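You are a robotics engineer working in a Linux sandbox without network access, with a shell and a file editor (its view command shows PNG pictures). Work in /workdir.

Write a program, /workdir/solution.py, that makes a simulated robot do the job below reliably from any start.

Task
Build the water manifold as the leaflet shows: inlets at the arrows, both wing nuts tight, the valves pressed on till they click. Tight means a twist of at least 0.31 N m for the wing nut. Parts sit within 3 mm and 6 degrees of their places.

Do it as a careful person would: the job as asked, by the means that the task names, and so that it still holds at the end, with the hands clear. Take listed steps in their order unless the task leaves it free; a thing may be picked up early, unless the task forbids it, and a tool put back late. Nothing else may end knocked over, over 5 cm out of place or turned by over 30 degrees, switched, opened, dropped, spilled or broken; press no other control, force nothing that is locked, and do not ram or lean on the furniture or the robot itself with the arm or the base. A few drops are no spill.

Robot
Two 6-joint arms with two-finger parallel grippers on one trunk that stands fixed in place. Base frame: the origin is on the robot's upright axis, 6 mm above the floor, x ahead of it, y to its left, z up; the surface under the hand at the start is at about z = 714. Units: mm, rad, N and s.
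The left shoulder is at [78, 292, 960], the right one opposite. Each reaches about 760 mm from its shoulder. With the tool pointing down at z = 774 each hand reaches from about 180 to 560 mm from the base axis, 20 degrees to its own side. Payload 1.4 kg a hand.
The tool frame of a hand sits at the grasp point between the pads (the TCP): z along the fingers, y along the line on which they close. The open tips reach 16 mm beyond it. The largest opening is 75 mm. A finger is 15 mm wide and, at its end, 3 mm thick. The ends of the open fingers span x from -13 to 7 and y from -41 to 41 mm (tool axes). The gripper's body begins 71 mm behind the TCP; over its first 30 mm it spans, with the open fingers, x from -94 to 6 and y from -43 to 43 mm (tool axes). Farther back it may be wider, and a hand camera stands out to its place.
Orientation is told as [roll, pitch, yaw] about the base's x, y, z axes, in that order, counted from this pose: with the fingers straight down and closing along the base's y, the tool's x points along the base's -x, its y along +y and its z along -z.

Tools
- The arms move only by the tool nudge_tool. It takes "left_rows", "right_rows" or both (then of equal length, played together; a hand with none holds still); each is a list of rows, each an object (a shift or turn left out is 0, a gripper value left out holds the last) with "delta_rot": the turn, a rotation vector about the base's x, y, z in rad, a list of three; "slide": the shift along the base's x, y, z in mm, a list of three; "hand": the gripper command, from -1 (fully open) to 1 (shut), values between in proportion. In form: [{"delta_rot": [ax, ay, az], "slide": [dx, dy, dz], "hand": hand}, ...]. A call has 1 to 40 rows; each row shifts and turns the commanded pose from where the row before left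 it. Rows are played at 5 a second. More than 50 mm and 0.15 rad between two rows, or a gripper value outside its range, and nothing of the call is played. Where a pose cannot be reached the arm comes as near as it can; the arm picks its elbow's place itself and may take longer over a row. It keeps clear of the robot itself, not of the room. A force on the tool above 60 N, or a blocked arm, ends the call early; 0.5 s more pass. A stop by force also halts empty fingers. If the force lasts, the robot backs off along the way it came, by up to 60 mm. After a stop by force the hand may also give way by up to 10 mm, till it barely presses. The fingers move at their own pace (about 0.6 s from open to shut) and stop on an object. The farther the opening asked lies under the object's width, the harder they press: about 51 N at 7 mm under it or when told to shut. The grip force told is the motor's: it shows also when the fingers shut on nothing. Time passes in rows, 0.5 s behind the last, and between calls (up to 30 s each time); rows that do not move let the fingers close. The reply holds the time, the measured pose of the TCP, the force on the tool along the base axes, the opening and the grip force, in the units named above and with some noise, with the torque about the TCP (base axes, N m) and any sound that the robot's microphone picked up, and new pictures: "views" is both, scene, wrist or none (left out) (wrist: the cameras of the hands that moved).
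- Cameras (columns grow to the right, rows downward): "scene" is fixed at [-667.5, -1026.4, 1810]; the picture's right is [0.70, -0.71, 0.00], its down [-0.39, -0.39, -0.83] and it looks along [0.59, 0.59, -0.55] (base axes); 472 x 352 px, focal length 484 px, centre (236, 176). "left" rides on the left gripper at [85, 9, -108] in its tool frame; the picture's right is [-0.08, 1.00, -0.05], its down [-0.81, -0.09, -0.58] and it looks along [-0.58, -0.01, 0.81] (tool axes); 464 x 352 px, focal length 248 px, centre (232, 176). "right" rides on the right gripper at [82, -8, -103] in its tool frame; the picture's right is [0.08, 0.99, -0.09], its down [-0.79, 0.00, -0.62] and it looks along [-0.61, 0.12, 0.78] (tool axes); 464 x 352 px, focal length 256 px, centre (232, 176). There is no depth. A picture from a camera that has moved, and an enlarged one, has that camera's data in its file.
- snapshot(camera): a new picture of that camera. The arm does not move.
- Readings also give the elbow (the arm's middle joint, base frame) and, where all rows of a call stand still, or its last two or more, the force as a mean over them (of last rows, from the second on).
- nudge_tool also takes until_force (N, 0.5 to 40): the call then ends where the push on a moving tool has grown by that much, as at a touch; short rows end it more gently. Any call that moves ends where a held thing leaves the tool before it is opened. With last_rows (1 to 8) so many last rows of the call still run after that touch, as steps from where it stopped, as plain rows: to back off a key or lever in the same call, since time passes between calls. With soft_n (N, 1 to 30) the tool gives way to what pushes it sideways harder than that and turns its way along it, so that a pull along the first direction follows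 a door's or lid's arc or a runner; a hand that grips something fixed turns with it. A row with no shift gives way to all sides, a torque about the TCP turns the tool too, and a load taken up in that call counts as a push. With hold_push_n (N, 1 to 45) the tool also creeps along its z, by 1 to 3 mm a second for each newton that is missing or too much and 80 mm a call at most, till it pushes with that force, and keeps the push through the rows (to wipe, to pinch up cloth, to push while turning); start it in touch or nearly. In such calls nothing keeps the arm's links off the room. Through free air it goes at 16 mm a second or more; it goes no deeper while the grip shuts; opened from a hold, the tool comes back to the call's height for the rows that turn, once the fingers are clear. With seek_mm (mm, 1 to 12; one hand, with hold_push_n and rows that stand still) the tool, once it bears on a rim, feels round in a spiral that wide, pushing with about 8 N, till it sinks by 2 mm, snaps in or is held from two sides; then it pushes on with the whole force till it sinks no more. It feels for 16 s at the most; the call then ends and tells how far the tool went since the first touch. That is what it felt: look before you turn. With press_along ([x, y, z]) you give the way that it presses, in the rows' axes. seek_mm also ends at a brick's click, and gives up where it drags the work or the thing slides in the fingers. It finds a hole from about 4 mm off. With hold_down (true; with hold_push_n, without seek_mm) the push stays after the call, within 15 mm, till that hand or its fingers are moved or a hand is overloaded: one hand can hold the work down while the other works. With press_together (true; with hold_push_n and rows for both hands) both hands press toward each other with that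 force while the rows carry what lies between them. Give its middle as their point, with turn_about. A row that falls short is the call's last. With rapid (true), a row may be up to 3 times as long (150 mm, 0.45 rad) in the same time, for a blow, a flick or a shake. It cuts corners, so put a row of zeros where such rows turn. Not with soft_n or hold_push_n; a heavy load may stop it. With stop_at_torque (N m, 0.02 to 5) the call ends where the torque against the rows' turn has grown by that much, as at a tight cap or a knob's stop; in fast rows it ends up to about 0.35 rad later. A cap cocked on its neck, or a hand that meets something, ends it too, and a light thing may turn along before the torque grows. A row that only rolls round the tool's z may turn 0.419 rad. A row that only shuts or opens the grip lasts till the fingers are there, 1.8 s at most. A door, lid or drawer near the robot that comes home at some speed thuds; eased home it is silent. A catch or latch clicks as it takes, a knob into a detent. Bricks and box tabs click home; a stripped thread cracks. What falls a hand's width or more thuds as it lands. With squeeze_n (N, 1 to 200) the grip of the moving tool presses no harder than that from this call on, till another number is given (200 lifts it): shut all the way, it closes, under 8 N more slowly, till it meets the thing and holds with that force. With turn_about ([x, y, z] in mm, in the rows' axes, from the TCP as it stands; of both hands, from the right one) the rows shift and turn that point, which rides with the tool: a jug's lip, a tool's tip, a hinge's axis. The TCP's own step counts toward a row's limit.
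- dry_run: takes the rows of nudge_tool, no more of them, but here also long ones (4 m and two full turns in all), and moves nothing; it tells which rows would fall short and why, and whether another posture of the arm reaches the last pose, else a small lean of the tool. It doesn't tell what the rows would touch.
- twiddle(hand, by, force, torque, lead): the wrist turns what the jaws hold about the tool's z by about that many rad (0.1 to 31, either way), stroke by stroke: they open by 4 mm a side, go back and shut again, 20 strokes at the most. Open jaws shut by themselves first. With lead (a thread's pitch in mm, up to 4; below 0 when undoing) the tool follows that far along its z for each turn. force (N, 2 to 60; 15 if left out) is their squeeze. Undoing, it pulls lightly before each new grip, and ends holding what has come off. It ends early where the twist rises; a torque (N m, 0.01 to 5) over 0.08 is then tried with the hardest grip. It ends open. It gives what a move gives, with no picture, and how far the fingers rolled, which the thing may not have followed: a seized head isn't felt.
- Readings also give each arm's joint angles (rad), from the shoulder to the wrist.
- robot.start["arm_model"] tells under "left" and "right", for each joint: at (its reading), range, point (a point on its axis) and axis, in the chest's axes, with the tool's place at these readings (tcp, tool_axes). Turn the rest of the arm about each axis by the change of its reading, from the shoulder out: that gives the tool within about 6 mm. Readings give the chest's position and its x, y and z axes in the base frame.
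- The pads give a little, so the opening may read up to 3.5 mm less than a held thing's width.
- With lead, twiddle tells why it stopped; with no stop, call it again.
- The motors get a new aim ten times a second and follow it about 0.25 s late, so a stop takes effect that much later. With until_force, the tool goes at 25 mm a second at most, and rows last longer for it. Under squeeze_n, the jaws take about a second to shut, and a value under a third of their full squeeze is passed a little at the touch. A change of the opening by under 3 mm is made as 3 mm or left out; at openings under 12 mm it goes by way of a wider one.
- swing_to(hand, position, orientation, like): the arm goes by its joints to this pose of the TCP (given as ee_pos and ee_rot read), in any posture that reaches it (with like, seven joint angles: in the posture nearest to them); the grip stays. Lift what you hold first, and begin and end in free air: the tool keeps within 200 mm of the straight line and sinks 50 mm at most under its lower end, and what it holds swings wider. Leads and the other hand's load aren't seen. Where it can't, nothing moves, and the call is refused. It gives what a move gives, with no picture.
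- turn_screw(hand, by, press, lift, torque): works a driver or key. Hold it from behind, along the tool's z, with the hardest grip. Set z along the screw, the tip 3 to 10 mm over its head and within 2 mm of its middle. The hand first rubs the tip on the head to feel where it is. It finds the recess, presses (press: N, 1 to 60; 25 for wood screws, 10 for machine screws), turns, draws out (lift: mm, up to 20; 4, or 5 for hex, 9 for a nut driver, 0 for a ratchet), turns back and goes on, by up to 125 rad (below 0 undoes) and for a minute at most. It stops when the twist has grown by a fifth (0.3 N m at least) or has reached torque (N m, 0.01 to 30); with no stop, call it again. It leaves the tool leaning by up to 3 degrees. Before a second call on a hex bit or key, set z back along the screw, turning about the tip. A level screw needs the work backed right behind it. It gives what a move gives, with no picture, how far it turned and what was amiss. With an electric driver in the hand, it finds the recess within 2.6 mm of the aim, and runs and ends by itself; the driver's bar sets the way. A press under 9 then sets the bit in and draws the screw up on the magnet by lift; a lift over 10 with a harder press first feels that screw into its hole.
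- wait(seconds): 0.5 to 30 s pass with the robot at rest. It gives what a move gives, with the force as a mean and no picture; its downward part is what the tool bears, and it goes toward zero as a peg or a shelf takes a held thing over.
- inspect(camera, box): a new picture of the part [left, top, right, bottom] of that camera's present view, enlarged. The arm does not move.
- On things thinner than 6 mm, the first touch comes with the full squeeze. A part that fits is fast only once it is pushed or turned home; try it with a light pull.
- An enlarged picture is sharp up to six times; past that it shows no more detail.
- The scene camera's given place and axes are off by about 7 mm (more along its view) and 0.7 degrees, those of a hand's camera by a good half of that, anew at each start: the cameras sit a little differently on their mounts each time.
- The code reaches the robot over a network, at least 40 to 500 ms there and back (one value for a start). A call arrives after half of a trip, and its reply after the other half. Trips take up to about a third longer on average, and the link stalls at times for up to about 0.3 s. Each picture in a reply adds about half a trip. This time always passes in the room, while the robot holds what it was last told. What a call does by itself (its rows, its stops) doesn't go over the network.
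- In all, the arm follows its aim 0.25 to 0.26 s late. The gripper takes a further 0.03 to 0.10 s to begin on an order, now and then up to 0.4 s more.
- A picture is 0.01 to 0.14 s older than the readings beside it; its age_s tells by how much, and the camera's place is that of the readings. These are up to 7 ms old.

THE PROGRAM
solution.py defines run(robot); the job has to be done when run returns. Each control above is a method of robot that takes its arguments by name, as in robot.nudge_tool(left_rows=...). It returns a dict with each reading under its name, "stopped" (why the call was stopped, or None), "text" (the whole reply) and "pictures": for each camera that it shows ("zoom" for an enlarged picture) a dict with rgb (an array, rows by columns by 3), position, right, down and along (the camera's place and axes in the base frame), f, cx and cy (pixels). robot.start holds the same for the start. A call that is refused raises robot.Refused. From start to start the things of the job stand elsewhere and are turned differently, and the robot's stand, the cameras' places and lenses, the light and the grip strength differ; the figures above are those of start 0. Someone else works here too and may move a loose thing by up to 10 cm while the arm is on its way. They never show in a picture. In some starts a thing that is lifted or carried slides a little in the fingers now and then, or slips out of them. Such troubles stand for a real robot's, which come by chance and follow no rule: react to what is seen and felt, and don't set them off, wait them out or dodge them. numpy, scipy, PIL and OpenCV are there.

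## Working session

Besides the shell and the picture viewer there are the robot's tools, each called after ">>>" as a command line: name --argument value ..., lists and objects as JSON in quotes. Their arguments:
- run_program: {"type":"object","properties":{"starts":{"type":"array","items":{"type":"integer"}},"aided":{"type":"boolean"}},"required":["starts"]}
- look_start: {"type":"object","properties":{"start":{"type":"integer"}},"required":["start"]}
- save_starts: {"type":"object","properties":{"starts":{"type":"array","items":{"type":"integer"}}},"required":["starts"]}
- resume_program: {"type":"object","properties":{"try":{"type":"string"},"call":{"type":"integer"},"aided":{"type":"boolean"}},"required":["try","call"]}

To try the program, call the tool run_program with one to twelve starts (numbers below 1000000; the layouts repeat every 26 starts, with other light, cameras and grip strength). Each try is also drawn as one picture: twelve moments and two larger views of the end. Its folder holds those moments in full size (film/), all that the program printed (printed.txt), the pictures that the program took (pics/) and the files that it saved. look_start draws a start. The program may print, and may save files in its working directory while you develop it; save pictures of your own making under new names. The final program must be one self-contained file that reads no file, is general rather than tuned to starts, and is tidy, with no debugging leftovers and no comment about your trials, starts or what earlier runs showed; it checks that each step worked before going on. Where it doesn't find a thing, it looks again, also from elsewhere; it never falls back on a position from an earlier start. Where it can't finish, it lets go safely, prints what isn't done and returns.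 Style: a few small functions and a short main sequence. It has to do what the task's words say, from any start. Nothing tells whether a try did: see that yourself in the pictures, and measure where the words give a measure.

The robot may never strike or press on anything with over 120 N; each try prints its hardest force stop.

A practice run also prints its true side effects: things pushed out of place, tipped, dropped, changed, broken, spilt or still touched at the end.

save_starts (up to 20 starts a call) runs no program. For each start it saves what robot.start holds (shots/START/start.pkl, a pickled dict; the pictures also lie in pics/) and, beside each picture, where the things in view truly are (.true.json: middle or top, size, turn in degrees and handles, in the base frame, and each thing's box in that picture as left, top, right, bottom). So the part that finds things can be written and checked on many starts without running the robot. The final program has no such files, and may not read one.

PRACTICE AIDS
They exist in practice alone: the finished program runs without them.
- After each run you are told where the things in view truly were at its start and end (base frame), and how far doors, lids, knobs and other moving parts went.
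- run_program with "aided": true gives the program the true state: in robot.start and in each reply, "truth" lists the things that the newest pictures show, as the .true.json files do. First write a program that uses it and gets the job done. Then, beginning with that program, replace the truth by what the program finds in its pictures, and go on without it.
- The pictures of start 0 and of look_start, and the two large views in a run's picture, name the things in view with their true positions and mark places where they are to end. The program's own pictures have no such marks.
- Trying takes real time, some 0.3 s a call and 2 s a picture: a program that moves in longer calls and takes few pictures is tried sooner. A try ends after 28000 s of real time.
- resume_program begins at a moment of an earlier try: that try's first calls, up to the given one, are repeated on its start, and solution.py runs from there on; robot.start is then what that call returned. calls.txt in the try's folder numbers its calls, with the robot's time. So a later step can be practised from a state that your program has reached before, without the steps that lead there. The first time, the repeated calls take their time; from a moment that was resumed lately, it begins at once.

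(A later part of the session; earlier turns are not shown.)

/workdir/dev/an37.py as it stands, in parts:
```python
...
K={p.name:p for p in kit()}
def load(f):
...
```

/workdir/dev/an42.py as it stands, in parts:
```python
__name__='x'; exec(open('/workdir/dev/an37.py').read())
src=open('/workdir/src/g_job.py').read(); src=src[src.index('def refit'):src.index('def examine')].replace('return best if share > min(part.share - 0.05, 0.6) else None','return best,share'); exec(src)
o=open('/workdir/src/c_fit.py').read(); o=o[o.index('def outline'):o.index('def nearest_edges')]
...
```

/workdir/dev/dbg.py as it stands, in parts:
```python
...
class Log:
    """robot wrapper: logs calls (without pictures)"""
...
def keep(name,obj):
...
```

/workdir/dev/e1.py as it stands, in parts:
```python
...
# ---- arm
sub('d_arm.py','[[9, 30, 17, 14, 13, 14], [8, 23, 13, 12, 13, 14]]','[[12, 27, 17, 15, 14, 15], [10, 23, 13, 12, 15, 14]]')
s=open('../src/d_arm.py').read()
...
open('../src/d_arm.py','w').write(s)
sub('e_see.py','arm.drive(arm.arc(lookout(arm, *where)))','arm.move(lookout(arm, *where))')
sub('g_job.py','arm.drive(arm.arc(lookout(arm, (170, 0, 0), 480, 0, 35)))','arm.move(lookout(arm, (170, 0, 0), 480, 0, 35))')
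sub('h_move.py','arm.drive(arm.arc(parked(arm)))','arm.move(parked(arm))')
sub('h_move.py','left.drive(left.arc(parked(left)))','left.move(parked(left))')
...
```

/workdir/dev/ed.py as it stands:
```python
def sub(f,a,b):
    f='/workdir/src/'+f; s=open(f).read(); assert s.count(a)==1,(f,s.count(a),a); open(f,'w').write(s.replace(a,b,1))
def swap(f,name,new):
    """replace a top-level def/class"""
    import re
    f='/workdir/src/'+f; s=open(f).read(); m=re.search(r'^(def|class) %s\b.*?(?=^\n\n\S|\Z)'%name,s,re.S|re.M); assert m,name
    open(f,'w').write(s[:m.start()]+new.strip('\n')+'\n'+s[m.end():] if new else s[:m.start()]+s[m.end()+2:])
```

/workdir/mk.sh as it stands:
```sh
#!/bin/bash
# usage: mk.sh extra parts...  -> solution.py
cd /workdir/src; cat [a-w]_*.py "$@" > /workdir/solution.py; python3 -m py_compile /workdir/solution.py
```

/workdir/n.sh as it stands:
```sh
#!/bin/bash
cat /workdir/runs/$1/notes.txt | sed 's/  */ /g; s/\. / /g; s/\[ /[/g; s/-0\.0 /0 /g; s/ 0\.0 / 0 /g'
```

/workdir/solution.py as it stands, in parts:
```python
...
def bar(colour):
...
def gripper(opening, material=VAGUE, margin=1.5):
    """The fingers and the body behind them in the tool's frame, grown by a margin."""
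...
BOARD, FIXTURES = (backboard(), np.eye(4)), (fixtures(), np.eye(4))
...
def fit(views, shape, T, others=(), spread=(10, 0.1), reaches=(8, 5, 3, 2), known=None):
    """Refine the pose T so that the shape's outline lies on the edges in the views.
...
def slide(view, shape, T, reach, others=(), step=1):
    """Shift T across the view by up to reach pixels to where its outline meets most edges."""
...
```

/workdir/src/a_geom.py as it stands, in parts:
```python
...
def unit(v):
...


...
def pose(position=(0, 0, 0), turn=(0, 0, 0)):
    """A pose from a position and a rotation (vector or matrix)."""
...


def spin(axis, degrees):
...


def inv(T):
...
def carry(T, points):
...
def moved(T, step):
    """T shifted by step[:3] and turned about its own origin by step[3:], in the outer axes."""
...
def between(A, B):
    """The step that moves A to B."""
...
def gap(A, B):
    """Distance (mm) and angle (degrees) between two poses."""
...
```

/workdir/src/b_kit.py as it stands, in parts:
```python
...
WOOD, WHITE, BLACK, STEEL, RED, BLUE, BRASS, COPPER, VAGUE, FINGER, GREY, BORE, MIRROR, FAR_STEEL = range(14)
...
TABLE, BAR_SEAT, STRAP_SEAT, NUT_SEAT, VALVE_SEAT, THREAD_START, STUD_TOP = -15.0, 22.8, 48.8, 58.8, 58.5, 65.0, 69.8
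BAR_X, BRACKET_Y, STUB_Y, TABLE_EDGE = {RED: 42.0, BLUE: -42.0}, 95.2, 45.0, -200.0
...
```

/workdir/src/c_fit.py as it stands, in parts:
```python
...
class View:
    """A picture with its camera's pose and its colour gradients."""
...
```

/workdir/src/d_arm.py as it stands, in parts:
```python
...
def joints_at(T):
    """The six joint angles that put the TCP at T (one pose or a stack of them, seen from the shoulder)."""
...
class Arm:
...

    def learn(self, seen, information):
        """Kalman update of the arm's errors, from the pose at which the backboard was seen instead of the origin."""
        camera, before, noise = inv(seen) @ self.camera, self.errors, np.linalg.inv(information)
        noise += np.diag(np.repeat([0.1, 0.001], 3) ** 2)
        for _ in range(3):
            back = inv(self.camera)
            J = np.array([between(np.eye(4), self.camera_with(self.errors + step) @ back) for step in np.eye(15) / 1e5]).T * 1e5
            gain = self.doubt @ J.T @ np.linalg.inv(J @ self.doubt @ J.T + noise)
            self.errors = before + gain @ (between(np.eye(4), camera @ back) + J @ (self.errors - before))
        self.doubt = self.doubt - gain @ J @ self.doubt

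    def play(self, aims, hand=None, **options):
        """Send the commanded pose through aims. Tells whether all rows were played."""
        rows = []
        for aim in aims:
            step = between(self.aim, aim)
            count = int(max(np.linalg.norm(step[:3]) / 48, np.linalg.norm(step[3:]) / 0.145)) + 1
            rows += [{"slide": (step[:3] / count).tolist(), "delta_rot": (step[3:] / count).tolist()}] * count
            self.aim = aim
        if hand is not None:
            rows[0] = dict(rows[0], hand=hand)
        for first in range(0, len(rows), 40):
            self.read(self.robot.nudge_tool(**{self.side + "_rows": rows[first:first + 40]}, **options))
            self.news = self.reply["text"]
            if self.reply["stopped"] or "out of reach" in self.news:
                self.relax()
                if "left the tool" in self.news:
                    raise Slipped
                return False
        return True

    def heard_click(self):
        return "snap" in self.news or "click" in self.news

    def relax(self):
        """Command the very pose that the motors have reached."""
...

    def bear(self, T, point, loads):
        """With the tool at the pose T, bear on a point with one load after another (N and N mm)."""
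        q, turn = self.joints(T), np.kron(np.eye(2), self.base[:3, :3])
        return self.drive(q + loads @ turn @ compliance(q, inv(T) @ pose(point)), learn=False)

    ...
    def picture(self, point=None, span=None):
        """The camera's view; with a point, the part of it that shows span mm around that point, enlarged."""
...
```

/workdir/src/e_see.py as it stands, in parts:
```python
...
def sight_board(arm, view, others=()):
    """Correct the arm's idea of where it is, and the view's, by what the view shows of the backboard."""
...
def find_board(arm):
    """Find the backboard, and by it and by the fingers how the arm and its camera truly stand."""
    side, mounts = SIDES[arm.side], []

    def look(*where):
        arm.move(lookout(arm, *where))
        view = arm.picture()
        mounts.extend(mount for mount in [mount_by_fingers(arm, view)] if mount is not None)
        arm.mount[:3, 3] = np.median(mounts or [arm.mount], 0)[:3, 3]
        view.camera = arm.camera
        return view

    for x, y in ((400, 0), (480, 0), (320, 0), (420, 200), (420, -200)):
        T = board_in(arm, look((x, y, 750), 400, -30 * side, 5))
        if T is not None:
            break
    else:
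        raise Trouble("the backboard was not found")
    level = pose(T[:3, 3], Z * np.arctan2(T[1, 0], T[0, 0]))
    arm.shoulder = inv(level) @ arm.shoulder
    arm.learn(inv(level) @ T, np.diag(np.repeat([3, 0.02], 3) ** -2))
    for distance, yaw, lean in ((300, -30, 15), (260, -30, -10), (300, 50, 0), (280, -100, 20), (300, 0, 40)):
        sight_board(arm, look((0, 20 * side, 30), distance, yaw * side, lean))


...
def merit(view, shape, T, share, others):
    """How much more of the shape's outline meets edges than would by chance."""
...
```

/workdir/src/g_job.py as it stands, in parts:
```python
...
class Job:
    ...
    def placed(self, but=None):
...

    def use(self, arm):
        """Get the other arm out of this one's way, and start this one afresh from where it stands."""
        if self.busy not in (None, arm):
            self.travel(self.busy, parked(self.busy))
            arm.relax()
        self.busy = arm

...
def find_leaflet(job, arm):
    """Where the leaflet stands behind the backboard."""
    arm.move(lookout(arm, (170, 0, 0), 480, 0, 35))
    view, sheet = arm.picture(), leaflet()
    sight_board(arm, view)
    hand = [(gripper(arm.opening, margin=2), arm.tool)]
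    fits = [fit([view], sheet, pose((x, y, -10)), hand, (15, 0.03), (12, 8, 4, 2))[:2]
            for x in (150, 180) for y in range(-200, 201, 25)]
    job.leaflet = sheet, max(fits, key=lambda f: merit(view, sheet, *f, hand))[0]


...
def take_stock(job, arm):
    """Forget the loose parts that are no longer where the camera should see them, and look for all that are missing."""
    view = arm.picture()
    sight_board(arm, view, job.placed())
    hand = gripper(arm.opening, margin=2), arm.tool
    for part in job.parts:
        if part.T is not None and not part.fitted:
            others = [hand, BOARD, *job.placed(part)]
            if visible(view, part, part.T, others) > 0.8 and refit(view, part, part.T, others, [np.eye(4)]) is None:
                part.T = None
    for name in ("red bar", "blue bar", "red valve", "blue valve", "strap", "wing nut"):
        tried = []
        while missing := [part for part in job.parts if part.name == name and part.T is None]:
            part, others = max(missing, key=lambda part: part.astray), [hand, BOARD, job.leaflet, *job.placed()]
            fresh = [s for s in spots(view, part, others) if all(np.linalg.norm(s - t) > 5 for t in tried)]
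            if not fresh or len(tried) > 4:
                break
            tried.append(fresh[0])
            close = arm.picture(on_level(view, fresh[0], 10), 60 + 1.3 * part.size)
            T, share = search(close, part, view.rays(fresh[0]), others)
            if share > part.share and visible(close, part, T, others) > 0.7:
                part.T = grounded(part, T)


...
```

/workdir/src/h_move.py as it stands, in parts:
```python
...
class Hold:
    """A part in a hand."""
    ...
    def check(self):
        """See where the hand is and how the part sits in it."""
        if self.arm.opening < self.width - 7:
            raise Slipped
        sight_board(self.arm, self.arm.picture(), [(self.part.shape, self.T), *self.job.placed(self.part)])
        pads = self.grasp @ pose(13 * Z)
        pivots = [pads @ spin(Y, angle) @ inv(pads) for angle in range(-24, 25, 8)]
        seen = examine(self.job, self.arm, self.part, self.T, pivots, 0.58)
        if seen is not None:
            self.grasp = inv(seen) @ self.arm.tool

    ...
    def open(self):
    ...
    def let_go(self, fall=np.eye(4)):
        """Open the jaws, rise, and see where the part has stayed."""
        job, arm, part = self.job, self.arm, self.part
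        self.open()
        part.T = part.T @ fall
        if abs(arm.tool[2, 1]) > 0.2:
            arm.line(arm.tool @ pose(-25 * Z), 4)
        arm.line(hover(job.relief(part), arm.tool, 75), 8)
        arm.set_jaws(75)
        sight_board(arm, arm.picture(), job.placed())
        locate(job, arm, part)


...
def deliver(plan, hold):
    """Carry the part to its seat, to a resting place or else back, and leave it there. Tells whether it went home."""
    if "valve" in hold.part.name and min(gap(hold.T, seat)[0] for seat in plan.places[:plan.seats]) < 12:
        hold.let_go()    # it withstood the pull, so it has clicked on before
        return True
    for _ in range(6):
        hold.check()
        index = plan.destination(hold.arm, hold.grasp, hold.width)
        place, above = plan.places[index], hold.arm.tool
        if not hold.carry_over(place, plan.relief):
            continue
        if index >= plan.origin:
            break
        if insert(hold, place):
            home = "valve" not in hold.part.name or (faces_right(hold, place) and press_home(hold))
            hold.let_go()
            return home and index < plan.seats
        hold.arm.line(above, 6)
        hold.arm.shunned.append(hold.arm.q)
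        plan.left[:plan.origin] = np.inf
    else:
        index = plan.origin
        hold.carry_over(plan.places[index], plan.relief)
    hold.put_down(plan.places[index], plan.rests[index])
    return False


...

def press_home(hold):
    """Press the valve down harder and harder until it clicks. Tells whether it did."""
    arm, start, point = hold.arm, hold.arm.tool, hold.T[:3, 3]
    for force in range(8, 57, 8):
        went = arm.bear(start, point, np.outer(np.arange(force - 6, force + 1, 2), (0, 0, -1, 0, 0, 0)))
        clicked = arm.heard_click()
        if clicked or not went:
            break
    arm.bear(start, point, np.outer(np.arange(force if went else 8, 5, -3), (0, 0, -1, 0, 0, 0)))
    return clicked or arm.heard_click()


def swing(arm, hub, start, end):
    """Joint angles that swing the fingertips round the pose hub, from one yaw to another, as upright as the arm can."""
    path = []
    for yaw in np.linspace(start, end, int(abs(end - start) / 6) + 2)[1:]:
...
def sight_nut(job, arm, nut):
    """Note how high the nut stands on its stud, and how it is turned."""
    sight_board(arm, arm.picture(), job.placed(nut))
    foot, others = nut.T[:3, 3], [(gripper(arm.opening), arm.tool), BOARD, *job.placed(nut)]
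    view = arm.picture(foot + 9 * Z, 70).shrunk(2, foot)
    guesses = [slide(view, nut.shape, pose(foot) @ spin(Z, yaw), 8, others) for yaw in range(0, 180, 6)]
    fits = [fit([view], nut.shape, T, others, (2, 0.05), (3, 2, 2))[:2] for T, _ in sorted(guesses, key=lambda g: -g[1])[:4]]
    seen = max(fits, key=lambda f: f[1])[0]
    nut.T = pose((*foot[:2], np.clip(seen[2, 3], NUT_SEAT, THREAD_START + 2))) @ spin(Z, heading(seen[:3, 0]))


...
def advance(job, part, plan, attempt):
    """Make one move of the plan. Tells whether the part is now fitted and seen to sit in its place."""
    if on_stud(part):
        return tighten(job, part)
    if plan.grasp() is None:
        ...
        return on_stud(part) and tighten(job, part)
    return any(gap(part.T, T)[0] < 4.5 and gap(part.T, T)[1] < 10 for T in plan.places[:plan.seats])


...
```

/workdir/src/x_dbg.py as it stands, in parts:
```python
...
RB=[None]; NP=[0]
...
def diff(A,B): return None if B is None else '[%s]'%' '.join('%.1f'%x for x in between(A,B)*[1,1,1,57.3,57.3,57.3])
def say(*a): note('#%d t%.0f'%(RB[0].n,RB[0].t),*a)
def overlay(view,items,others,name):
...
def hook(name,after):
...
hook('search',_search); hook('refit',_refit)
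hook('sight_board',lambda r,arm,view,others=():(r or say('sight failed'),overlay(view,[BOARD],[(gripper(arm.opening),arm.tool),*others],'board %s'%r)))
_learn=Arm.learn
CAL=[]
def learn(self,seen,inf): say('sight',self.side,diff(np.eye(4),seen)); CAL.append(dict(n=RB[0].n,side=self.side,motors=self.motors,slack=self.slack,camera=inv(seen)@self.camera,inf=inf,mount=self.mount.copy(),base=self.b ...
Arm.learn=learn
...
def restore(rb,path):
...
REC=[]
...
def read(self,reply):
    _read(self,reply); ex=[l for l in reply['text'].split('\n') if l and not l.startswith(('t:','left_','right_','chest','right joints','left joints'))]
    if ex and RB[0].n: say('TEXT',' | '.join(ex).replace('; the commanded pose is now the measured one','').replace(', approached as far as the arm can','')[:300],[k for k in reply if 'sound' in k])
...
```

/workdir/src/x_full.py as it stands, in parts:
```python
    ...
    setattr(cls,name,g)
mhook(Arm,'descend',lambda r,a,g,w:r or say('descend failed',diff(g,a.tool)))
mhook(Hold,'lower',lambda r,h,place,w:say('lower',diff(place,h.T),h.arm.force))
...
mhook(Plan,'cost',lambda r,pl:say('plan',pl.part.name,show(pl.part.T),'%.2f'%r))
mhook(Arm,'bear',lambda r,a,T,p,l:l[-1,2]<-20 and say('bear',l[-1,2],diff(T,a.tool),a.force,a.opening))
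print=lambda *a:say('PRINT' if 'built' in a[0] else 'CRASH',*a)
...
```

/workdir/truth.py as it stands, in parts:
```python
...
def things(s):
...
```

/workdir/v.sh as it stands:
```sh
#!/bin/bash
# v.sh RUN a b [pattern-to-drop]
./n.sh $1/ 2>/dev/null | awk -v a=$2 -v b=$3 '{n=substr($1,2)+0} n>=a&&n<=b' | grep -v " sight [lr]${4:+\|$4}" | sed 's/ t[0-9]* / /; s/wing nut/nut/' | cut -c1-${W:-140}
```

```bash
cd /workdir && grep -A22 "^#1149 " runs/042_start7/calls.log | grep -v "^right\|^chest" | cut -c1-260; sed -n 1143,1147p runs/042_start7/calls.txt | cut -c1-100; cat > src/x_t4.py <<'E'
def run(robot):
    RB[0]=Log(robot); job=restore(RB[0],'/workdir/runs/042_start7/d/cp_7.pkl'); arm=job.arms[0]; arm.read(robot.start); arm.relax()
    start=arm.tool; point=carry(start,12*Z)-40*Z; out=unit((point-arm.base[:3,3])*[1,1,0])
    def rep(tag,ok): say(tag,ok,'F',arm.force,'lag',(joints_at(arm.aim)-arm.motors).round(2),np.round(gap(arm.aim,arm.reading)),arm.opening)
    def ramp(fs,k=0): return np.outer(fs,np.r_[k*out-Z,0,0,0])
    for f0,f in zip((0,8,16,24,26,27,28,29,30),(8,16,24,26,27,28,29,30,31)):
        ok=arm.bear(start,point,ramp(np.linspace(f0,f,5)[1:])); rep('steady %d'%f,ok)
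        if not ok: break
    for f in (32,36,40,44):
        fs=np.r_[np.linspace(3,21,7),(21+f)/2,f,f,(21+f)/2,np.linspace(21,6,6)]
        ok=arm.bear(start,point,ramp(fs)); rep('pulse %d'%f,ok)
    keep('rec',REC)
E
./mk.sh x_dbg.py x_full.py x_t4.py
```

```text
#1149 nudge_tool {'left_rows': 7}
t: 2188.6
left_ee_pos: [573.2, -20.3, 852.4]
left_ee_rot: [-0.126, -0.737, -0.304]
left_contact_force: [-5.2, 2.9, 2.3]
left_ft_torque: [0.05, -0.03, 0.01]
left_opening: 23.0
left_gripper_force: 52.6
left_joint angles: [0.557, 0.915, 0.0, 1.145, 0.337, 1.616, 0.187]
left_elbow: [255.1, 179.0, 1121.0]
left joints allow a turn about the tool's z of: [2.269, -1.92]
stops so far: 1
stopped in row 7 (left hand): the arm was blocked; the commanded pose is now the measured one
1143 2178.5 s nudge_tool
1144 2178.6 s inspect
1145 2180.1 s nudge_tool
1146 2182.1 s nudge_tool
1147 2184.1 s nudge_tool
```

>>> resume_program --try "042_start7" --call 1145

```text
start 7: the program ran to its end; ended at 2216 s after 13 calls; force stops 0; side effects: mf red valve1 is still touched; picture: runs/043_start7/film.png
truly, at the start (base frame, mm): red manifold bar middle [528.0, 140.0, 756.0], turned -175.0 degrees; blue manifold bar middle [564.0, -269.0, 756.0], turned -175.0 degrees; clamp strap middle [565.0, 220.0, 745.0], turned 129.0 degrees; clamp strap middle [618.0, -311.0, 745.0], turned 96.0 degrees; wing nut middle [425.0, 261.0, 740.0], turned -111.0 degrees; wing nut middle [484.0, -331.0, 740.0], turned -171.0 degrees; red valve middle [476.0, 332.0, 727.0], turned 168.0 degrees; red valve middle [545.0, 354.0, 727.0], turned -69.0 degrees; blue valve middle [585.0, -402.0, 759.0], turned -70.0 degrees; blue valve middle [684.0, -436.0, 727.0], turned -81.0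 degrees; manifold backboard middle [546.0, -64.0, 767.0], turned -85.0 degrees; manifold job board middle [546.0, -64.0, 730.0], turned -85.0 degrees; work light middle [333.0, -757.0, 886.0], turned -39.0 degrees
truly, at the end (base frame, mm): red manifold bar middle [586.0, -54.0, 779.0], turned -85.0 degrees; blue manifold bar middle [502.0, -60.0, 779.0], turned -85.0 degrees; clamp strap middle [537.0, 30.0, 786.0], turned 95.0 degrees; clamp strap middle [552.0, -159.0, 786.0], turned 95.0 degrees; wing nut middle [536.0, 30.0, 800.0], turned -75.0 degrees; wing nut middle [553.0, -159.0, 800.0], turned -27.0 degrees; red valve middle [578.0, -17.0, 816.0], turned -86.0 degrees; red valve middle [586.0, -107.0, 816.0], turned -85.0 degrees; blue valve middle [585.0, -402.0, 759.0], turned -70.0 degrees; blue valve middle [684.0, -436.0, 727.0], turned -81.0 degrees; manifold backboard middle [545.0, -65.0, 767.0], turned -85.0 degrees; manifold job board middle [545.0, -65.0, 730.0], turned -85.0 degrees; manifold leaflet middle [801.0, -109.0, 850.0], turned -84.0 degrees; work light switch middle [320.0, -774.0, 1064.0], turned to 25.0 degrees (shut -25.0, open 25.0)
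truly, parts that move: work light switch turns from -25 (shut) to 25 (open) degrees: 25 at the start, 25 to 25 on the way, 25 at the end
```

```bash
cd /workdir && grep -v "bear\|TEXT stops so far: 1 \[" runs/043_start7/notes.txt | cut -c1-170
```

```text
#1035 t2185 steady 8 True F [ 0.  -0.7 10.6] lag [ 0.    0.08  0.04  0.12 -0.01  0.01] [85. 14.] 23.0
#1036 t2187 steady 16 True F [-0.3 -0.3 16.3] lag [ 0.    0.13  0.08  0.21 -0.01  0.01] [146.  24.] 23.0
#1037 t2189 steady 24 True F [-1.5 -0.6 23.9] lag [ 0.    0.18  0.11  0.31 -0.01  0.02] [201.  34.] 23.0
#1038 t2191 steady 26 True F [ 2.6 -3.3 24. ] lag [ 0.    0.19  0.12  0.34  0.02 -0.01] [213.  37.] 23.0
#1039 t2193 steady 27 True F [ 3.8 -2.6 25.6] lag [0.   0.19 0.12 0.35 0.01 0.02] [219.  38.] 23.0
#1040 t2195 TEXT stops so far: 1 | stopped in row 7 (left hand): the arm was blocked []
#1041 t2196 steady 28 False F [-0.4  1.2  1.1] lag [ 0.    0.    0.01  0.   -0.    0.  ] [3. 0.] 23.0
#1042 t2201 pulse 32 True F [-2.8  2.5  0.7] lag [-0.    0.02 -0.    0.07  0.01 -0.01] [25.  5.] 23.0
#1043 t2206 pulse 36 True F [-2.5  2.9  2.6] lag [-0.    0.02  0.    0.06  0.01 -0.01] [25.  5.] 23.0
#1044 t2212 pulse 40 True F [-3.   0.5  1. ] lag [ 0.01  0.02  0.    0.06  0.01 -0.01] [27.  5.] 23.0
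#1045 t2215 TEXT heard: snap | stops so far: 2 | stopped in row 14 (left hand): the arm was blocked []
#1046 t2216 TEXT stops so far: 2 []
#1046 t2216 pulse 44 False F [ 4.3 -2.7  5.1] lag [-0.    0.    0.02 -0.01 -0.   -0.  ] [9. 1.] 23.0
```

```bash
cd /workdir/dev && cat > e2.py <<'E'
from ed import *
sub('d_arm.py','''        rows = []
        for aim in aims:
            step = between(self.aim, aim)
            count = int(max(np.linalg.norm(step[:3]) / 48, np.linalg.norm(step[3:]) / 0.145)) + 1
''','''        rows, stride = [], 3 if options.get("rapid") else 1
        for aim in aims:
            step = between(self.aim, aim)
            count = int(max(np.linalg.norm(step[:3]) / 48, np.linalg.norm(step[3:]) / 0.145) / stride) + 1
''')
sub('d_arm.py','def bear(self, T, point, loads):','def bear(self, T, point, loads, **options):')
sub('d_arm.py','inv(T) @ pose(point)), learn=False)','inv(T) @ pose(point)), learn=False, **options)')
swap('h_move.py','press_home','''
def press_home(hold):
    """Lean on the valve and give it ever firmer pushes until it clicks. Tells whether it did.

    The pushes are short, because an arm that lags far behind its command for a second counts as blocked.
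    """
    arm, start, point = hold.arm, hold.arm.tool, hold.T[:3, 3]

    def press(*forces, **options):
        arm.bear(start, point, np.outer(forces, (0, 0, -1, 0, 0, 0)), **options)
        return "snap" in arm.news or "click" in arm.news

    clicked = press(*range(2, 17, 2)) or any(press(f / 2 + 8, f, f, f, 22, 16, rapid=True) for f in range(24, 55, 6))
    return press(13, 10, 7) or clicked
''')
sub('d_arm.py','''    def heard_click(self):
        return "snap" in self.news or "click" in self.news

''','')
sub('x_full.py',"lambda r,a,T,p,l:l[-1,2]<-20 and say('bear',l[-1,2],","lambda r,a,T,p,l,**o:l[:,2].min()<-20 and say('bear',l[:,2].min(),")
sub('x_dbg.py',"'right joints','left joints')","'right joints','left joints','stops so far')")
E
python3 e2.py && cd .. && cat > src/x_t4.py <<'E'
def run(robot):
    RB[0]=Log(robot); job=restore(RB[0],'/workdir/runs/042_start7/d/cp_7.pkl'); arm=job.arms[0]; arm.read(robot.start); arm.relax()
    start=arm.tool; point=carry(start,12*Z)-40*Z
    def rep(tag,ok): say(tag,ok,'F',arm.force,'lag',(joints_at(arm.aim)-arm.motors).round(2),np.round(gap(arm.aim,arm.reading)),arm.opening)
    press_home(Hold(job,arm,job.parts[7],inv(pose(point))@start,23.8))
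    arm.bear(start,point,np.outer([10,13,16],(0,0,-1,0,0,0)))
    for f in (48,54): rep(f,arm.bear(start,point,np.outer([f/2+8,f,f,f,22,16],(0,0,-1,0,0,0)),rapid=True))
E
./mk.sh x_dbg.py x_full.py x_t4.py
```

```text
(no output)
```

>>> resume_program --try "042_start7" --call 1145

```text
start 7: the program ran to its end; ended at 2205 s after 13 calls; force stops 0; side effects: mf red valve1 is still touched; picture: runs/044_start7/film.png
truly, at the start (base frame, mm): red manifold bar middle [528.0, 140.0, 756.0], turned -175.0 degrees; blue manifold bar middle [564.0, -269.0, 756.0], turned -175.0 degrees; clamp strap middle [565.0, 220.0, 745.0], turned 129.0 degrees; clamp strap middle [618.0, -311.0, 745.0], turned 96.0 degrees; wing nut middle [425.0, 261.0, 740.0], turned -111.0 degrees; wing nut middle [484.0, -331.0, 740.0], turned -171.0 degrees; red valve middle [476.0, 332.0, 727.0], turned 168.0 degrees; red valve middle [545.0, 354.0, 727.0], turned -69.0 degrees; blue valve middle [585.0, -402.0, 759.0], turned -70.0 degrees; blue valve middle [684.0, -436.0, 727.0], turned -81.0 degrees; manifold backboard middle [546.0, -64.0, 767.0], turned -85.0 degrees; manifold job board middle [546.0, -64.0, 730.0], turned -85.0 degrees; work light middle [333.0, -757.0, 886.0], turned -39.0 degrees
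truly, at the end (base frame, mm): red manifold bar middle [586.0, -54.0, 779.0], turned -85.0 degrees; blue manifold bar middle [502.0, -60.0, 779.0], turned -85.0 degrees; clamp strap middle [537.0, 30.0, 786.0], turned 95.0 degrees; clamp strap middle [552.0, -159.0, 786.0], turned 95.0 degrees; wing nut middle [536.0, 30.0, 800.0], turned -75.0 degrees; wing nut middle [553.0, -159.0, 800.0], turned -27.0 degrees; red valve middle [578.0, -17.0, 816.0], turned -86.0 degrees; red valve middle [586.0, -107.0, 816.0], turned -85.0 degrees; blue valve middle [585.0, -402.0, 759.0], turned -70.0 degrees; blue valve middle [684.0, -436.0, 727.0], turned -81.0 degrees; manifold backboard middle [545.0, -65.0, 767.0], turned -85.0 degrees; manifold job board middle [545.0, -65.0, 730.0], turned -85.0 degrees; manifold leaflet middle [801.0, -109.0, 850.0], turned -84.0 degrees; work light switch middle [320.0, -774.0, 1064.0], turned to 25.0 degrees (shut -25.0, open 25.0)
truly, parts that move: work light switch turns from -25 (shut) to 25 (open) degrees: 25 at the start, 25 to 25 on the way, 25 at the end
```

```bash
cd /workdir && cat runs/044_start7/notes.txt | cut -c1-170
```

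```text
#1036 t2188 bear -24.0 [-5.2 -0.6 -8.3 0.6 1.0 -0.3] [ 0.3 -0.9 11.1] 23.0
#1037 t2190 bear -30.0 [-5.1 -0.2 -8.2 0.6 1.0 -0.3] [ 0.7 -1.6 10.4] 23.0
#1038 t2193 bear -36.0 [-5.4 0.3 -8.4 0.6 1.0 -0.2] [-2.5  1.3  8.5] 23.0
#1039 t2195 TEXT heard: snap | stopped in row 6 (left hand): the arm was blocked []
#1040 t2196 bear -42.0 [-2.2 -2.2 -4.1 -0.3 -0.3 -0.4] [ 2.1 -1.8  3.6] 23.0
#1041 t2198 press True [32.0 34.6 61.4 -0.1 -0.1 -0.3]
#1043 t2201 TEXT stopped in row 5 (left hand): the arm was blocked []
#1044 t2202 bear -48.0 [-2.7 -2.9 -4.6 -0.2 -0.6 -0.8] [ 3.8 -3.9  6. ] 23.0
#1044 t2202 48 False F [ 3.8 -3.9  6. ] lag [-0.    0.01  0.03 -0.   -0.   -0.  ] [19.  2.] 23.0
#1045 t2204 TEXT stopped in row 6 (left hand): the arm was blocked []
#1046 t2204 bear -54.0 [-2.5 -2.1 -4.8 -0.0 -0.8 -0.7] [ 1.8 -2.9  5.7] 23.0
#1046 t2204 54 False F [ 1.8 -2.9  5.7] lag [-0.    0.01  0.03 -0.   -0.   -0.  ] [20.  2.] 23.0
```

```bash
cd /workdir/dev && cat > e2.py <<'E'
from ed import *
sub('h_move.py','press(f / 2 + 8, f, f, f, 22, 16, rapid=True) for f in range(24, 55, 6))','press(*range(21, f + 1, 5), 20, 16, rapid=True) for f in range(26, 57, 5))')
sub('h_move.py','because an arm that lags far behind its command for a second counts as blocked','because an arm that stands still far behind its command counts as blocked')
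sub('x_t4.py','for f in (48,54): rep(f,arm.bear(start,point,np.outer([f/2+8,f,f,f,22,16]','for f in (46,51,56): rep(f,arm.bear(start,point,np.outer([*range(21, f + 1, 5), 20, 16]')
E
python3 e2.py && cd .. && ./mk.sh x_dbg.py x_full.py x_t4.py
```

```text
(no output)
```

>>> resume_program --try "042_start7" --call 1145

```text
start 7: the program ran to its end; ended at 2211 s after 14 calls; force stops 0; side effects: mf red valve1 is still touched; picture: runs/045_start7/film.png
truly, at the start (base frame, mm): red manifold bar middle [528.0, 140.0, 756.0], turned -175.0 degrees; blue manifold bar middle [564.0, -269.0, 756.0], turned -175.0 degrees; clamp strap middle [565.0, 220.0, 745.0], turned 129.0 degrees; clamp strap middle [618.0, -311.0, 745.0], turned 96.0 degrees; wing nut middle [425.0, 261.0, 740.0], turned -111.0 degrees; wing nut middle [484.0, -331.0, 740.0], turned -171.0 degrees; red valve middle [476.0, 332.0, 727.0], turned 168.0 degrees; red valve middle [545.0, 354.0, 727.0], turned -69.0 degrees; blue valve middle [585.0, -402.0, 759.0], turned -70.0 degrees; blue valve middle [684.0, -436.0, 727.0], turned -81.0 degrees; manifold backboard middle [546.0, -64.0, 767.0], turned -85.0 degrees; manifold job board middle [546.0, -64.0, 730.0], turned -85.0 degrees; work light middle [333.0, -757.0, 886.0], turned -39.0 degrees
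truly, at the end (base frame, mm): red manifold bar middle [586.0, -54.0, 779.0], turned -85.0 degrees; blue manifold bar middle [502.0, -60.0, 779.0], turned -85.0 degrees; clamp strap middle [537.0, 30.0, 786.0], turned 95.0 degrees; clamp strap middle [552.0, -159.0, 786.0], turned 95.0 degrees; wing nut middle [536.0, 30.0, 800.0], turned -75.0 degrees; wing nut middle [553.0, -159.0, 800.0], turned -27.0 degrees; red valve middle [578.0, -17.0, 816.0], turned -86.0 degrees; red valve middle [586.0, -107.0, 816.0], turned -85.0 degrees; blue valve middle [585.0, -402.0, 759.0], turned -70.0 degrees; blue valve middle [684.0, -436.0, 727.0], turned -81.0 degrees; manifold backboard middle [545.0, -65.0, 767.0], turned -85.0 degrees; manifold job board middle [545.0, -65.0, 730.0], turned -85.0 degrees; manifold leaflet middle [801.0, -109.0, 850.0], turned -84.0 degrees; work light switch middle [320.0, -774.0, 1064.0], turned to 25.0 degrees (shut -25.0, open 25.0)
truly, parts that move: work light switch turns from -25 (shut) to 25 (open) degrees: 25 at the start, 25 to 25 on the way, 25 at the end
```

```bash
cd /workdir && cat runs/045_start7/notes.txt | cut -c1-170
```

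```text
#1036 t2188 bear -26 [-5.3 -0.3 -8.3 0.7 1.0 -0.3] [-1.3  0.3 10.3] 23.0
#1037 t2190 bear -31 [-5.3 -0.3 -8.3 0.7 1.0 -0.3] [ 0.3 -1.2 11.9] 23.0
#1038 t2192 bear -36 [-5.5 0.3 -8.4 0.6 0.9 -0.3] [-2.6  1.5  8.1] 23.0
#1039 t2195 bear -41 [-5.5 0.4 -8.5 0.6 0.9 -0.2] [-3.2  0.2  9.4] 23.0
#1040 t2198 TEXT heard: snap []
#1040 t2198 bear -46 [-4.5 -0.3 -8.2 0.7 0.9 -0.3] [-4.   0.   9.1] 23.0
#1041 t2200 press True [31.7 35.6 59.2 0.5 0.4 -0.3]
#1043 t2205 bear -46 [-4.7 -0.1 -9.4 0.8 1.0 -0.4] [-3.6  1.8  7.6] 23.0
#1043 t2205 46 True F [-3.6  1.8  7.6] lag [ 0.01  0.08  0.05  0.18  0.01 -0.01] [104.  18.] 23.0
#1044 t2207 TEXT stopped in row 8 (left hand): the arm was blocked []
#1045 t2208 bear -51 [-2.2 -3.0 -3.2 0.2 -0.3 -0.6] [ 3.4 -2.3  4.8] 23.0
#1045 t2208 51 False F [ 3.4 -2.3  4.8] lag [-0.   -0.    0.04 -0.02 -0.   -0.  ] [13.  1.] 23.0
#1046 t2210 TEXT stopped in row 9 (left hand): the arm was blocked []
#1047 t2211 bear -56 [-2.4 -2.4 -4.8 -0.0 -0.7 -0.6] [ 3.1 -1.6  5.3] 23.0
#1047 t2211 56 False F [ 3.1 -1.6  5.3] lag [-0.    0.01  0.04 -0.01 -0.01 -0.  ] [20.  2.] 23.0
```

```bash
cd /workdir/dev && cat > e2.py <<'E'
from ed import *
sub('d_arm.py','''    def learn(self, seen, information):
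        """Kalman update of the arm's errors, from the pose at which the backboard was seen instead of the origin."""
        camera, before, noise = inv(seen) @ self.camera, self.errors, np.linalg.inv(information)
''','''    def learn(self, true, seen, information):
        """Kalman update of the arm's errors, from a thing's true pose and the one at which it was seen."""
        camera, before, noise = true @ inv(seen) @ self.camera, self.errors, np.linalg.inv(information)
''')
sub('d_arm.py','''            back = inv(self.camera)
            J = np.array([between(np.eye(4), self.camera_with''','''            back = inv(self.camera) @ true
            J = np.array([between(true, self.camera_with''')
sub('d_arm.py','(between(np.eye(4), camera @ back)','(between(true, camera @ back)')
swap('e_see.py','sight_board','''
def sight(arm, view, landmark=BOARD, things=()):
    """Correct the arm's idea of where it is, and the view's, by a landmark among other things. Tells whether it showed."""
    shape, true = landmark
    others = [(gripper(arm.opening, margin=2), arm.tool), *(thing for thing in things if thing[0] is not shape)]
    for reach in (0, 30):
        T, _ = slide(view, shape, true, reach, others, 2)
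        T, share, information = fit([view], shape, T, others, (20, 0.05), (4 + reach / 3, 4, 3, 2))
        if share > 0.65 and merit(view, shape, T, share, others) > 40:
            arm.learn(true, T, information)
            view.camera = arm.camera
            return True
    return False
''')
sub('e_see.py','arm.learn(inv(level) @ T,','arm.learn(np.eye(4), inv(level) @ T,')
sub('e_see.py','sight_board(arm, look(','sight(arm, look(')
sub('g_job.py','    sight_board(arm, view)\n','    sight(arm, view)\n')
sub('g_job.py','''    view = arm.picture()
    sight_board(arm, view, job.placed())
''','''    view = job.look(arm, job.placed())
''')
sub('g_job.py','''    def use(self, arm):''','''    def look(self, arm, things):
        """A new view of the things, by which the arm gets its bearings from the backboard or else from a fitted bar."""
        view, bars = arm.picture(), [(part.shape, part.T) for part in self.parts if part.fitted and "bar" in part.name]
        any(sight(arm, view, landmark, [BOARD, *things]) for landmark in [BOARD, *bars])
        return view

    def use(self, arm):''')
sub('h_move.py','sight_board(self.arm, self.arm.picture(), [','self.job.look(self.arm, [')
sub('h_move.py','sight_board(arm, arm.picture(), job.placed())','job.look(arm, job.placed())')
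sub('h_move.py','sight_board(arm, arm.picture(), job.placed(nut))','job.look(arm, job.placed(nut))')
sub('h_move.py','''    return any(gap(part.T, T)[0] < 4.5 and gap(part.T, T)[1] < 10 for T in plan.places[:plan.seats])
''','''    for seat in plan.places[:plan.seats]:
        if np.less(gap(part.T, seat), (4.5, 10)).all():
            part.T = seat
            return True
    return False
''')
sub('x_dbg.py',"""hook('sight_board',lambda r,arm,view,others=():(r or say('sight failed'),overlay(view,[BOARD],[(gripper(arm.opening),arm.tool),*others],'board %s'%r)))""",
"""hook('sight',lambda r,arm,view,lm=BOARD,others=():(r or lm is not BOARD or say('sight failed'),(r or lm is BOARD) and overlay(view,[lm],[(gripper(arm.opening),arm.tool),*[o for o in others if o[0] is not lm[0]]],'board %s'%r)))""")
sub('x_dbg.py',"def learn(self,seen,inf): say('sight',self.side,diff(np.eye(4),seen));","def learn(self,true,seen,inf): say('sight' if true[2,3]==0 else 'BYBAR',self.side,diff(true,seen));")
sub('x_dbg.py',"_learn(self,seen,inf)","_learn(self,true,seen,inf)")
E
python3 e2.py && cd .. && ./mk.sh x_dbg.py x_full.py; grep -n "\bsight\b" solution.py | grep -v "say\|hook" | cut -c1-110; ls runs/042_start7/pics | sed -n 1,6p; ls runs/042_start7/pics | wc -l; grep -c "snapshot\|inspect" runs/042_start7/calls.txt; cat mp.py
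```

```text
383:    sight = carry(inv(T), eye) - shape.points
384:    front1, front2 = (shape.face1 * sight).sum(1) > 0, (shape.face2 * sight).sum(1) > 0
516:    """One arm with its camera. Its poses are in the job's frame, corrected by every sight of the backboar
709:def sight(arm, view, landmark=BOARD, things=()):
749:        sight(arm, look((0, 20 * side, 30), distance, yaw * side, lean))
978:        any(sight(arm, view, landmark, [BOARD, *things]) for landmark in [BOARD, *bars])
1019:    sight(arm, view)
000_left.json
000_left.png
000_right.json
000_right.png
000_scene.json
000_scene.png
658
326
import sys,glob,cv2,numpy as np,re
# mp.py run:n,n run:a-b ... -> raw pictures of those calls
ims=[]
for a in sys.argv[1:]:
    run,ns=a.split(':'); want=[k for x in ns.split(',') for k in range(int(x.split('-')[0]),int(x.split('-')[-1])+1)]
    d='/workdir/runs/'+run; calls=[int(m) for m in re.findall(r'^#(\d+) (?:snapshot|inspect)',open(d+'/calls.log').read(),re.M)]
    fs=sorted(glob.glob(d+'/pics/*.png'),key=lambda f:int(f.split('/')[-1].split('_')[0]))[-len(calls):]
    for n,f in zip(calls,fs):
        if n in want: im=cv2.imread(f); im=((im/255.)**.75*255).astype(np.uint8); cv2.putText(im,'%s %d'%(run[4:],n),(3,12),0,0.45,(0,255,255),1); ims.append(im)
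cols=3 if len(ims)<=6 else 4
if cols==4: ims=[cv2.resize(i,(348,264),interpolation=cv2.INTER_AREA) for i in ims]
h,w=ims[0].shape[:2]; M=np.zeros((-(-len(ims)//cols)*h,min(cols,len(ims))*w,3),np.uint8)
for k,i in enumerate(ims): M[k//cols*h:,k%cols*w:][:h,:w]=cv2.resize(i,(w,h))
cv2.imwrite('/workdir/pics/m.png',M)
```

```bash
cd /workdir && sed -i 's/def sight(/def orient(/; s/ sight(arm/ orient(arm/; s/(sight(arm/(orient(arm/' src/e_see.py src/g_job.py && sed -i "s/hook('sight',/hook('orient',/" src/x_dbg.py && ./mk.sh x_dbg.py x_full.py && cat > dev/an45.py <<'E'
__name__='x'; exec(open('/workdir/dev/an37.py').read())
import json
def raw(d):
    calls=[int(m) for m in re.findall(r'^#(\d+) (?:snapshot|inspect)',open(d+'/calls.log').read(),re.M)]
    return dict(zip(calls,sorted(glob.glob(d+'/pics/*.png'),key=lambda f:int(f.split('/')[-1].split('_')[0]))[-len(calls):]))
def rview(f,camera): j=json.load(open(f[:-3]+'json')); return View(dict(j,rgb=cv2.imread(f)[...,::-1].copy()),camera)
if len(sys.argv)>1:
 say=lambda *a:0; overlay=lambda *a:0; rng=np.random.default_rng(0)
 for st in sys.argv[1:]:
  dd='/workdir/runs/042_start'+st; P=raw(dd); N=open(dd+'/notes.txt').read(); n0=int(re.findall(r'#(\d+) \S+ FITTED',N)[1]); good=[]; bad=[]
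  for n,res in re.findall(r'#(\d+) \S+ sight (\w+)',N):
    n=int(n)
    if n<=n0 or not os.path.exists(dd+'/d/v%04d.pkl'%(n+1)): continue
    D,v,part,others=load(dd+'/d/v%04d.pkl'%(n+1)); cam=D['camera']
    if res!='failed': cam=moved(cam,np.r_[rng.normal(0,2.5,3),rng.normal(0,.01,3)])
    view=rview(P[n],cam); got=[]
    arm=types.SimpleNamespace(opening=D['opening'],tool=cam@inv(D['camera'])@D['tool'],camera=cam,learn=lambda t,s,i:got.append((t@inv(s),i)))
    lms=[(K[k+' bar'].shape,pose((BAR_X[c],0,BAR_SEAT))@spin(Z,90)) for k,c in(('red',RED),('blue',BLUE))]
    ok=any(orient(arm,view,lm,[*others[1:],(part.shape,cam@inv(D['camera'])@D['T'])]) for lm in lms)
    near=np.abs(D['tool'][:2,3]).max()<110
    e=(got[0][0]@arm.tool-D['tool'])[:3,3] if ok else None
    if res=='failed': bad.append('%d%s:%s'%(n,'*'*near,None if e is None else e.round(1)))
    elif ok: good.append((np.linalg.norm(e),near))
  g=np.array(good); print(st,'near',np.percentile(g[g[:,1]>0,0],[50,90,100]),'far',np.percentile(g[g[:,1]==0,0],[50,90,100]),len(g),*[b for b in bad if '*' in b or 'None' not in b])
E
(python3 dev/an45.py 7 5 1 > /tmp/a1.txt 2>&1 & python3 dev/an45.py 17 3 15 0 > /tmp/a2.txt 2>&1; wait); tail -n 8 /tmp/a1.txt; tail -n 8 /tmp/a2.txt
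```

```text
Traceback (most recent call last):
  File "/workdir/dev/an45.py", line 22, in <module>
    if res=='failed': bad.append('%d%s:%s'%(n,'*'*near,None if e is None else e.round(1)))
                                              ~~~^~~~~
TypeError: can't multiply sequence by non-int of type 'numpy.bool'
Traceback (most recent call last):
  File "/workdir/dev/an45.py", line 22, in <module>
    if res=='failed': bad.append('%d%s:%s'%(n,'*'*near,None if e is None else e.round(1)))
                                              ~~~^~~~~
TypeError: can't multiply sequence by non-int of type 'numpy.bool'
```

```bash
cd /workdir && sed -i "s/'\*'\*near/'*'*int(near)/" dev/an45.py; (python3 dev/an45.py 7 5 1 > /tmp/a1.txt 2>&1 & python3 dev/an45.py 17 3 15 0 > /tmp/a2.txt 2>&1; wait); tail -n 8 /tmp/a1.txt; tail -n 8 /tmp/a2.txt
```

```text
7 near [1.61 2.27 3.38] far [ 7.6  12.74 13.59] 26 1008*:[-0.2  1.3 -2.6] 1095*:[2.1 3.1 1.8] 1098*:[3.6 3.  1.3] 1115*:[ 3.9  3.3 -0.6] 1131*:[ 3.9  3.1 -0.6] 1156*:[ 5.4  3.7 -0. ] 1167*:[ 3.9  3.7 -1.2] 1170*:[3.7 3.5 1. ] 1180*:[ 3.7  3.4 -0.6] 1195*:[ 3.3  3.6 -0.4] 1212*:[ 3.3  3.4 -0.2] 1230*:[ 3.8  3.6 -0.8] 1246*:[ 3.2  3.4 -0. ] 1262*:[ 3.8  3.5 -1.1] 1285*:None 1288*:[-0.6  1.8 13.1] 1304*:[-1.4  1.2 11.8] 1325*:None 1339*:[-0.2  2.  10.7] 1342*:[-2.7  1.7 10.8] 1345*:[-3.5  2.9 13.7] 1372*:[-0.7  3.4 11.3] 1383*:[-3.1  3.5 12.1] 1386*:[-4.2  3.7 12.6] 1404*:[ 0.6  1.6 10.5] 1418*:[-2.   1.8 11. ] 1421*:[-4.5  2.8 12.2] 1440*:[-0.6  2.2 10.9] 1456*:[-2.4  2.3 11.3] 1459*:[-5.1  3.3 13. ] 1486*:[ 0.4  1.8 10.4] 1500*:[-3.   2.1 11.5] 1503*:[-5.3  3.2 14.1] 1530*:[-1.5  3.  12. ]
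5 near [1.93 2.81 6.58] far [4.81 7.2  7.7 ] 33 740*:[-4.2  1.1 -3.3] 1206*:[ 0.1 -0.4  2.6] 1209*:[-0.  -0.4  0.4] 1225*:[-0.3 -0.7  0.2]
1 near [1.74 2.58 3.07] far [3.59 5.26 6.56] 36
17 near [1.35 2.99 6.36] far [ 4.8   9.12 10.49] 36 1069:[-12.8  -2.7  -1.6] 1267*:[-1.8  1.4 -8.6] 1270*:[-1.3  1.5 -6.2] 1285*:[-3.2  0.9 -8.2] 1303*:[-2.5  1.  -9.1] 1318*:[-3.3  1.4 -7.9] 1334*:[-1.1  1.9 -9. ] 1351*:[-1.7  1.8 -9.9] 1366*:[-1.8  1.9 -8.1] 1390*:[-4.3  3.  -1. ] 1393*:[-0.1  4.9 -3.6] 1401*:[-1.1  4.7 -3.1] 1415*:[-1.6  5.1 -4.4] 1424*:[-1.9  4.9 -2.8] 1434*:None 1446*:[-2.2  5.2 -4.2] 1461*:[-3.8  3.9  0.1] 1485*:[-2.3  4.4 -2.4] 1488*:[-1.6  4.5 -1.9] 1503*:[-1.8  4.  -2.1] 1514*:[-2.3  2.8 -2. ] 1536*:[-2.3  2.3 -2. ]
3 near [1.79 2.82 4.13] far [4.17 5.69 6.45] 33 950*:[-1.3 -0.4 -3.4] 953*:[-0.5 -0.5 -3. ] 983*:[-0.8  0.7 -2.7]
15 near [2.1  3.21 5.77] far [2.25 4.1  4.56] 26 860*:[ 1.2 -0.   0.2]
0 near [1.5  2.43 4.85] far [ 2.79  4.65 10.34] 34 134:[ 1.8 -0.9 -0.4]
```

```bash
cd /workdir && W=100 ./v.sh 042_start17 600 1062 "stops so far: [0-9] \[" | sed 's/stops so far: . | stopped in//; s/stroke //; s/descend failed/DF/' | paste - - | cut -c1-200
```

```text
#603 FITTED nut	#603 plan nut [-108.4 390.0 -7.4 92.3 -0.6 -7.2] 11.17
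#608 refit nut [-109.5 390.6 -6.7 93.9 -0.2 -6.7] d [-1.0 0.6 0.7 1.7 0.3 0.5] 0.72	#615 take nut ('left', '[0.0 9.8 17.6 -180.0 -59.0 -90.1]', 36.0, 34.6, '[-112.0 372.5 44.8 179.9 34
#616 sight failed	#617 refit nut None d None 0.39
#617 dest [-96.4 239.1 2.2 21.2 -6.2 18.8] 300 7.2	#619 sight failed
#620 refit nut [-94.7 235.6 41.0 -0.5 -7.9 15.9] d [2.2 -3.5 -4.3 -20.4 -8.0 -5.9] 0.49	#620 dest [0.0 95.2 65.0 0 0.0 0.0] -24 0.0
#623 refit nut [2.3 95.9 111.5 0.7 -1.5 0.3] d [0.1 0.2 -1.3 1.0 -0.5 0.3] 0.50	#623 dest [-103.3 243.6 1.3 15.0 0 -30.0] 692 6.9
#625 sight failed	#626 refit nut [-106.3 245.8 47.4 31.8 10.1 -41.3] d [1.0 2.4 2.6 19.6 -2.7 -13.1] 0.83
#626 dest [-105.6 291.3 2.0 21.2 6.2 1.2] 910 7.4	#628 sight failed
#629 refit nut [-104.9 292.1 46.7 21.7 6.3 0.7] d [-0.1 0 -0.2 0 0.3 -0.0] 0.84	#629 dest [-105.6 291.3 2.0 21.2 6.2 1.2] 910 7.4
#631 lower [0.9 0.3 -1.2 0 -0.3 -0.1] [-3.1 -1.8 1.3]	#636 sight failed
#637 refit nut [-103.4 293.8 -2.4 1.1 -0.8 1.4] d [1.3 2.2 -1.2 1.0 -0.5 1.5] 0.83	#637 plan nut [-103.4 293.8 0.1 1.1 -0.8 1.4] 3.37
#640 refit nut [-103.1 294.0 -0.3 0.1 -1.9 1.7] d [0.2 0.2 -0.3 -0.9 -1.1 0.3] 0.73	#646 take nut ('left', '[-5.5 0 19.1 -180.0 25.1 180.0]', 14.8, 13.8, '[-111.5 294.0 60.7 179.8 26.9
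#648 refit nut [-107.0 293.2 42.2 -0.4 -0.8 2.7] d [0.6 -0.3 1.8 -0.6 0.1 0.6] 0.70	#648 dest [0.0 95.2 65.0 0 0.0 -15.0] -1 0.0
#651 refit nut None d None 0.52	#651 dest [0.0 95.2 65.0 0 0.0 -15.0] -1 0.0
#654 refit nut None d None 0.56	#661 lower [1.0 -1.1 0.5 -0.1 0 -0.1] [1 -0.7 1 ]
#661 insert True [1.0 -1.1 0.5 -0.1 0 -0.1]	#667 refit nut [0.2 95.6 64.5 0.1 0.5 -16.1] d [-0.8 1.5 -1.0 0.4 0.4 -1.1] 0.75
#680 DF [-0.2 0.2 -4.5 0.1 0.4 -0.0]	#680 -6>-6 None 51.8 z 65.1
#693 DF [2.3 -1.2 8.4 -0.2 -0.6 -0.0]	#693 -7>-7 None 51.8 z 65.4
#709 -7>-90 0.1 14.3 z 65.2	#727 94>-90 0.07 14.6 z 63.4
#741 88>-90 0.08 14.6 z 62.7	#756 92>-90 0.08 14.6 z 63.3
#769 91>-90 0.07 13.5 z 62.7	#784 90>-90 0.09 14.3 z 63.4
#800 TEXT stopped in row 11 (left hand): the held thing left the tool []	#801 89>-46 None 0 z 61.5
#811 -17>-90 0.06 14.6 z 61.7	#828 87>-90 0.08 14.0 z 61.7
#839 90>-45 None 3.0 z 60.7	#856 -33>-90 0.08 14.3 z 60.6
#868 TEXT stopped in row 5 (left hand): the held thing left the tool []	#869 91>-89 None 0 z 60.9
#881 -15>-90 0.07 13.2 z 61.0	#896 98>-90 0.07 14.0 z 60.5
#909 89>-46 None 3.8 z 60.6	#923 DF [-1.4 1.0 2.6 0.3 0.6 0.0]
#923 -35>-35 None 52.4 z 60.2	#931 -34>-79 None 5.4 z 60.3
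#935 refit nut [1.0 95.1 59.7 -4.9 0.1 84.2] d [1.0 -0.1 -0.5 1.7 -4.8 -52.1] 0.51	#947 TEXT stopped in row 5 (left hand): the held thing left the tool []
#948 86>-90 None 0 z 60.4	#958 -50>-50 None 0 z 60.2
#971 -46>-46 None 0 z 60.0	#975 refit nut [-1.1 97.0 57.7 0.5 3.1 125.0] d [-1.1 1.8 -2.3 -2.8 -1.4 1.1] 0.72
#989 DF [-1.0 2.4 2.4 0.2 0.4 0.2]	#989 -45>-45 None 52.1 z 58.8
#999 -45>-90 0.4 13.0 z 59.3	#1008 105>93 None 3.2 z 59.2
#1026 101>41 0.71 13.8 z 59.4	#1036 62>62 None 5.9 z 59.5
#1051 63>39 0.64 14.0 z 59.3	#1055 FITTED nut
#1055 plan red valve [-59.8 329.0 12.1 90.4 -27.1 45.3] 17.09	#1055 plan red valve [71.6 326.8 10.7 87.8 13.6 7.6] 13.94
#1058 refit red valve [73.6 324.8 11.6 87.5 17.7 4.7] d [2.1 -2.1 0.9 -0.7 4.1 -2.8] 0.97	
```

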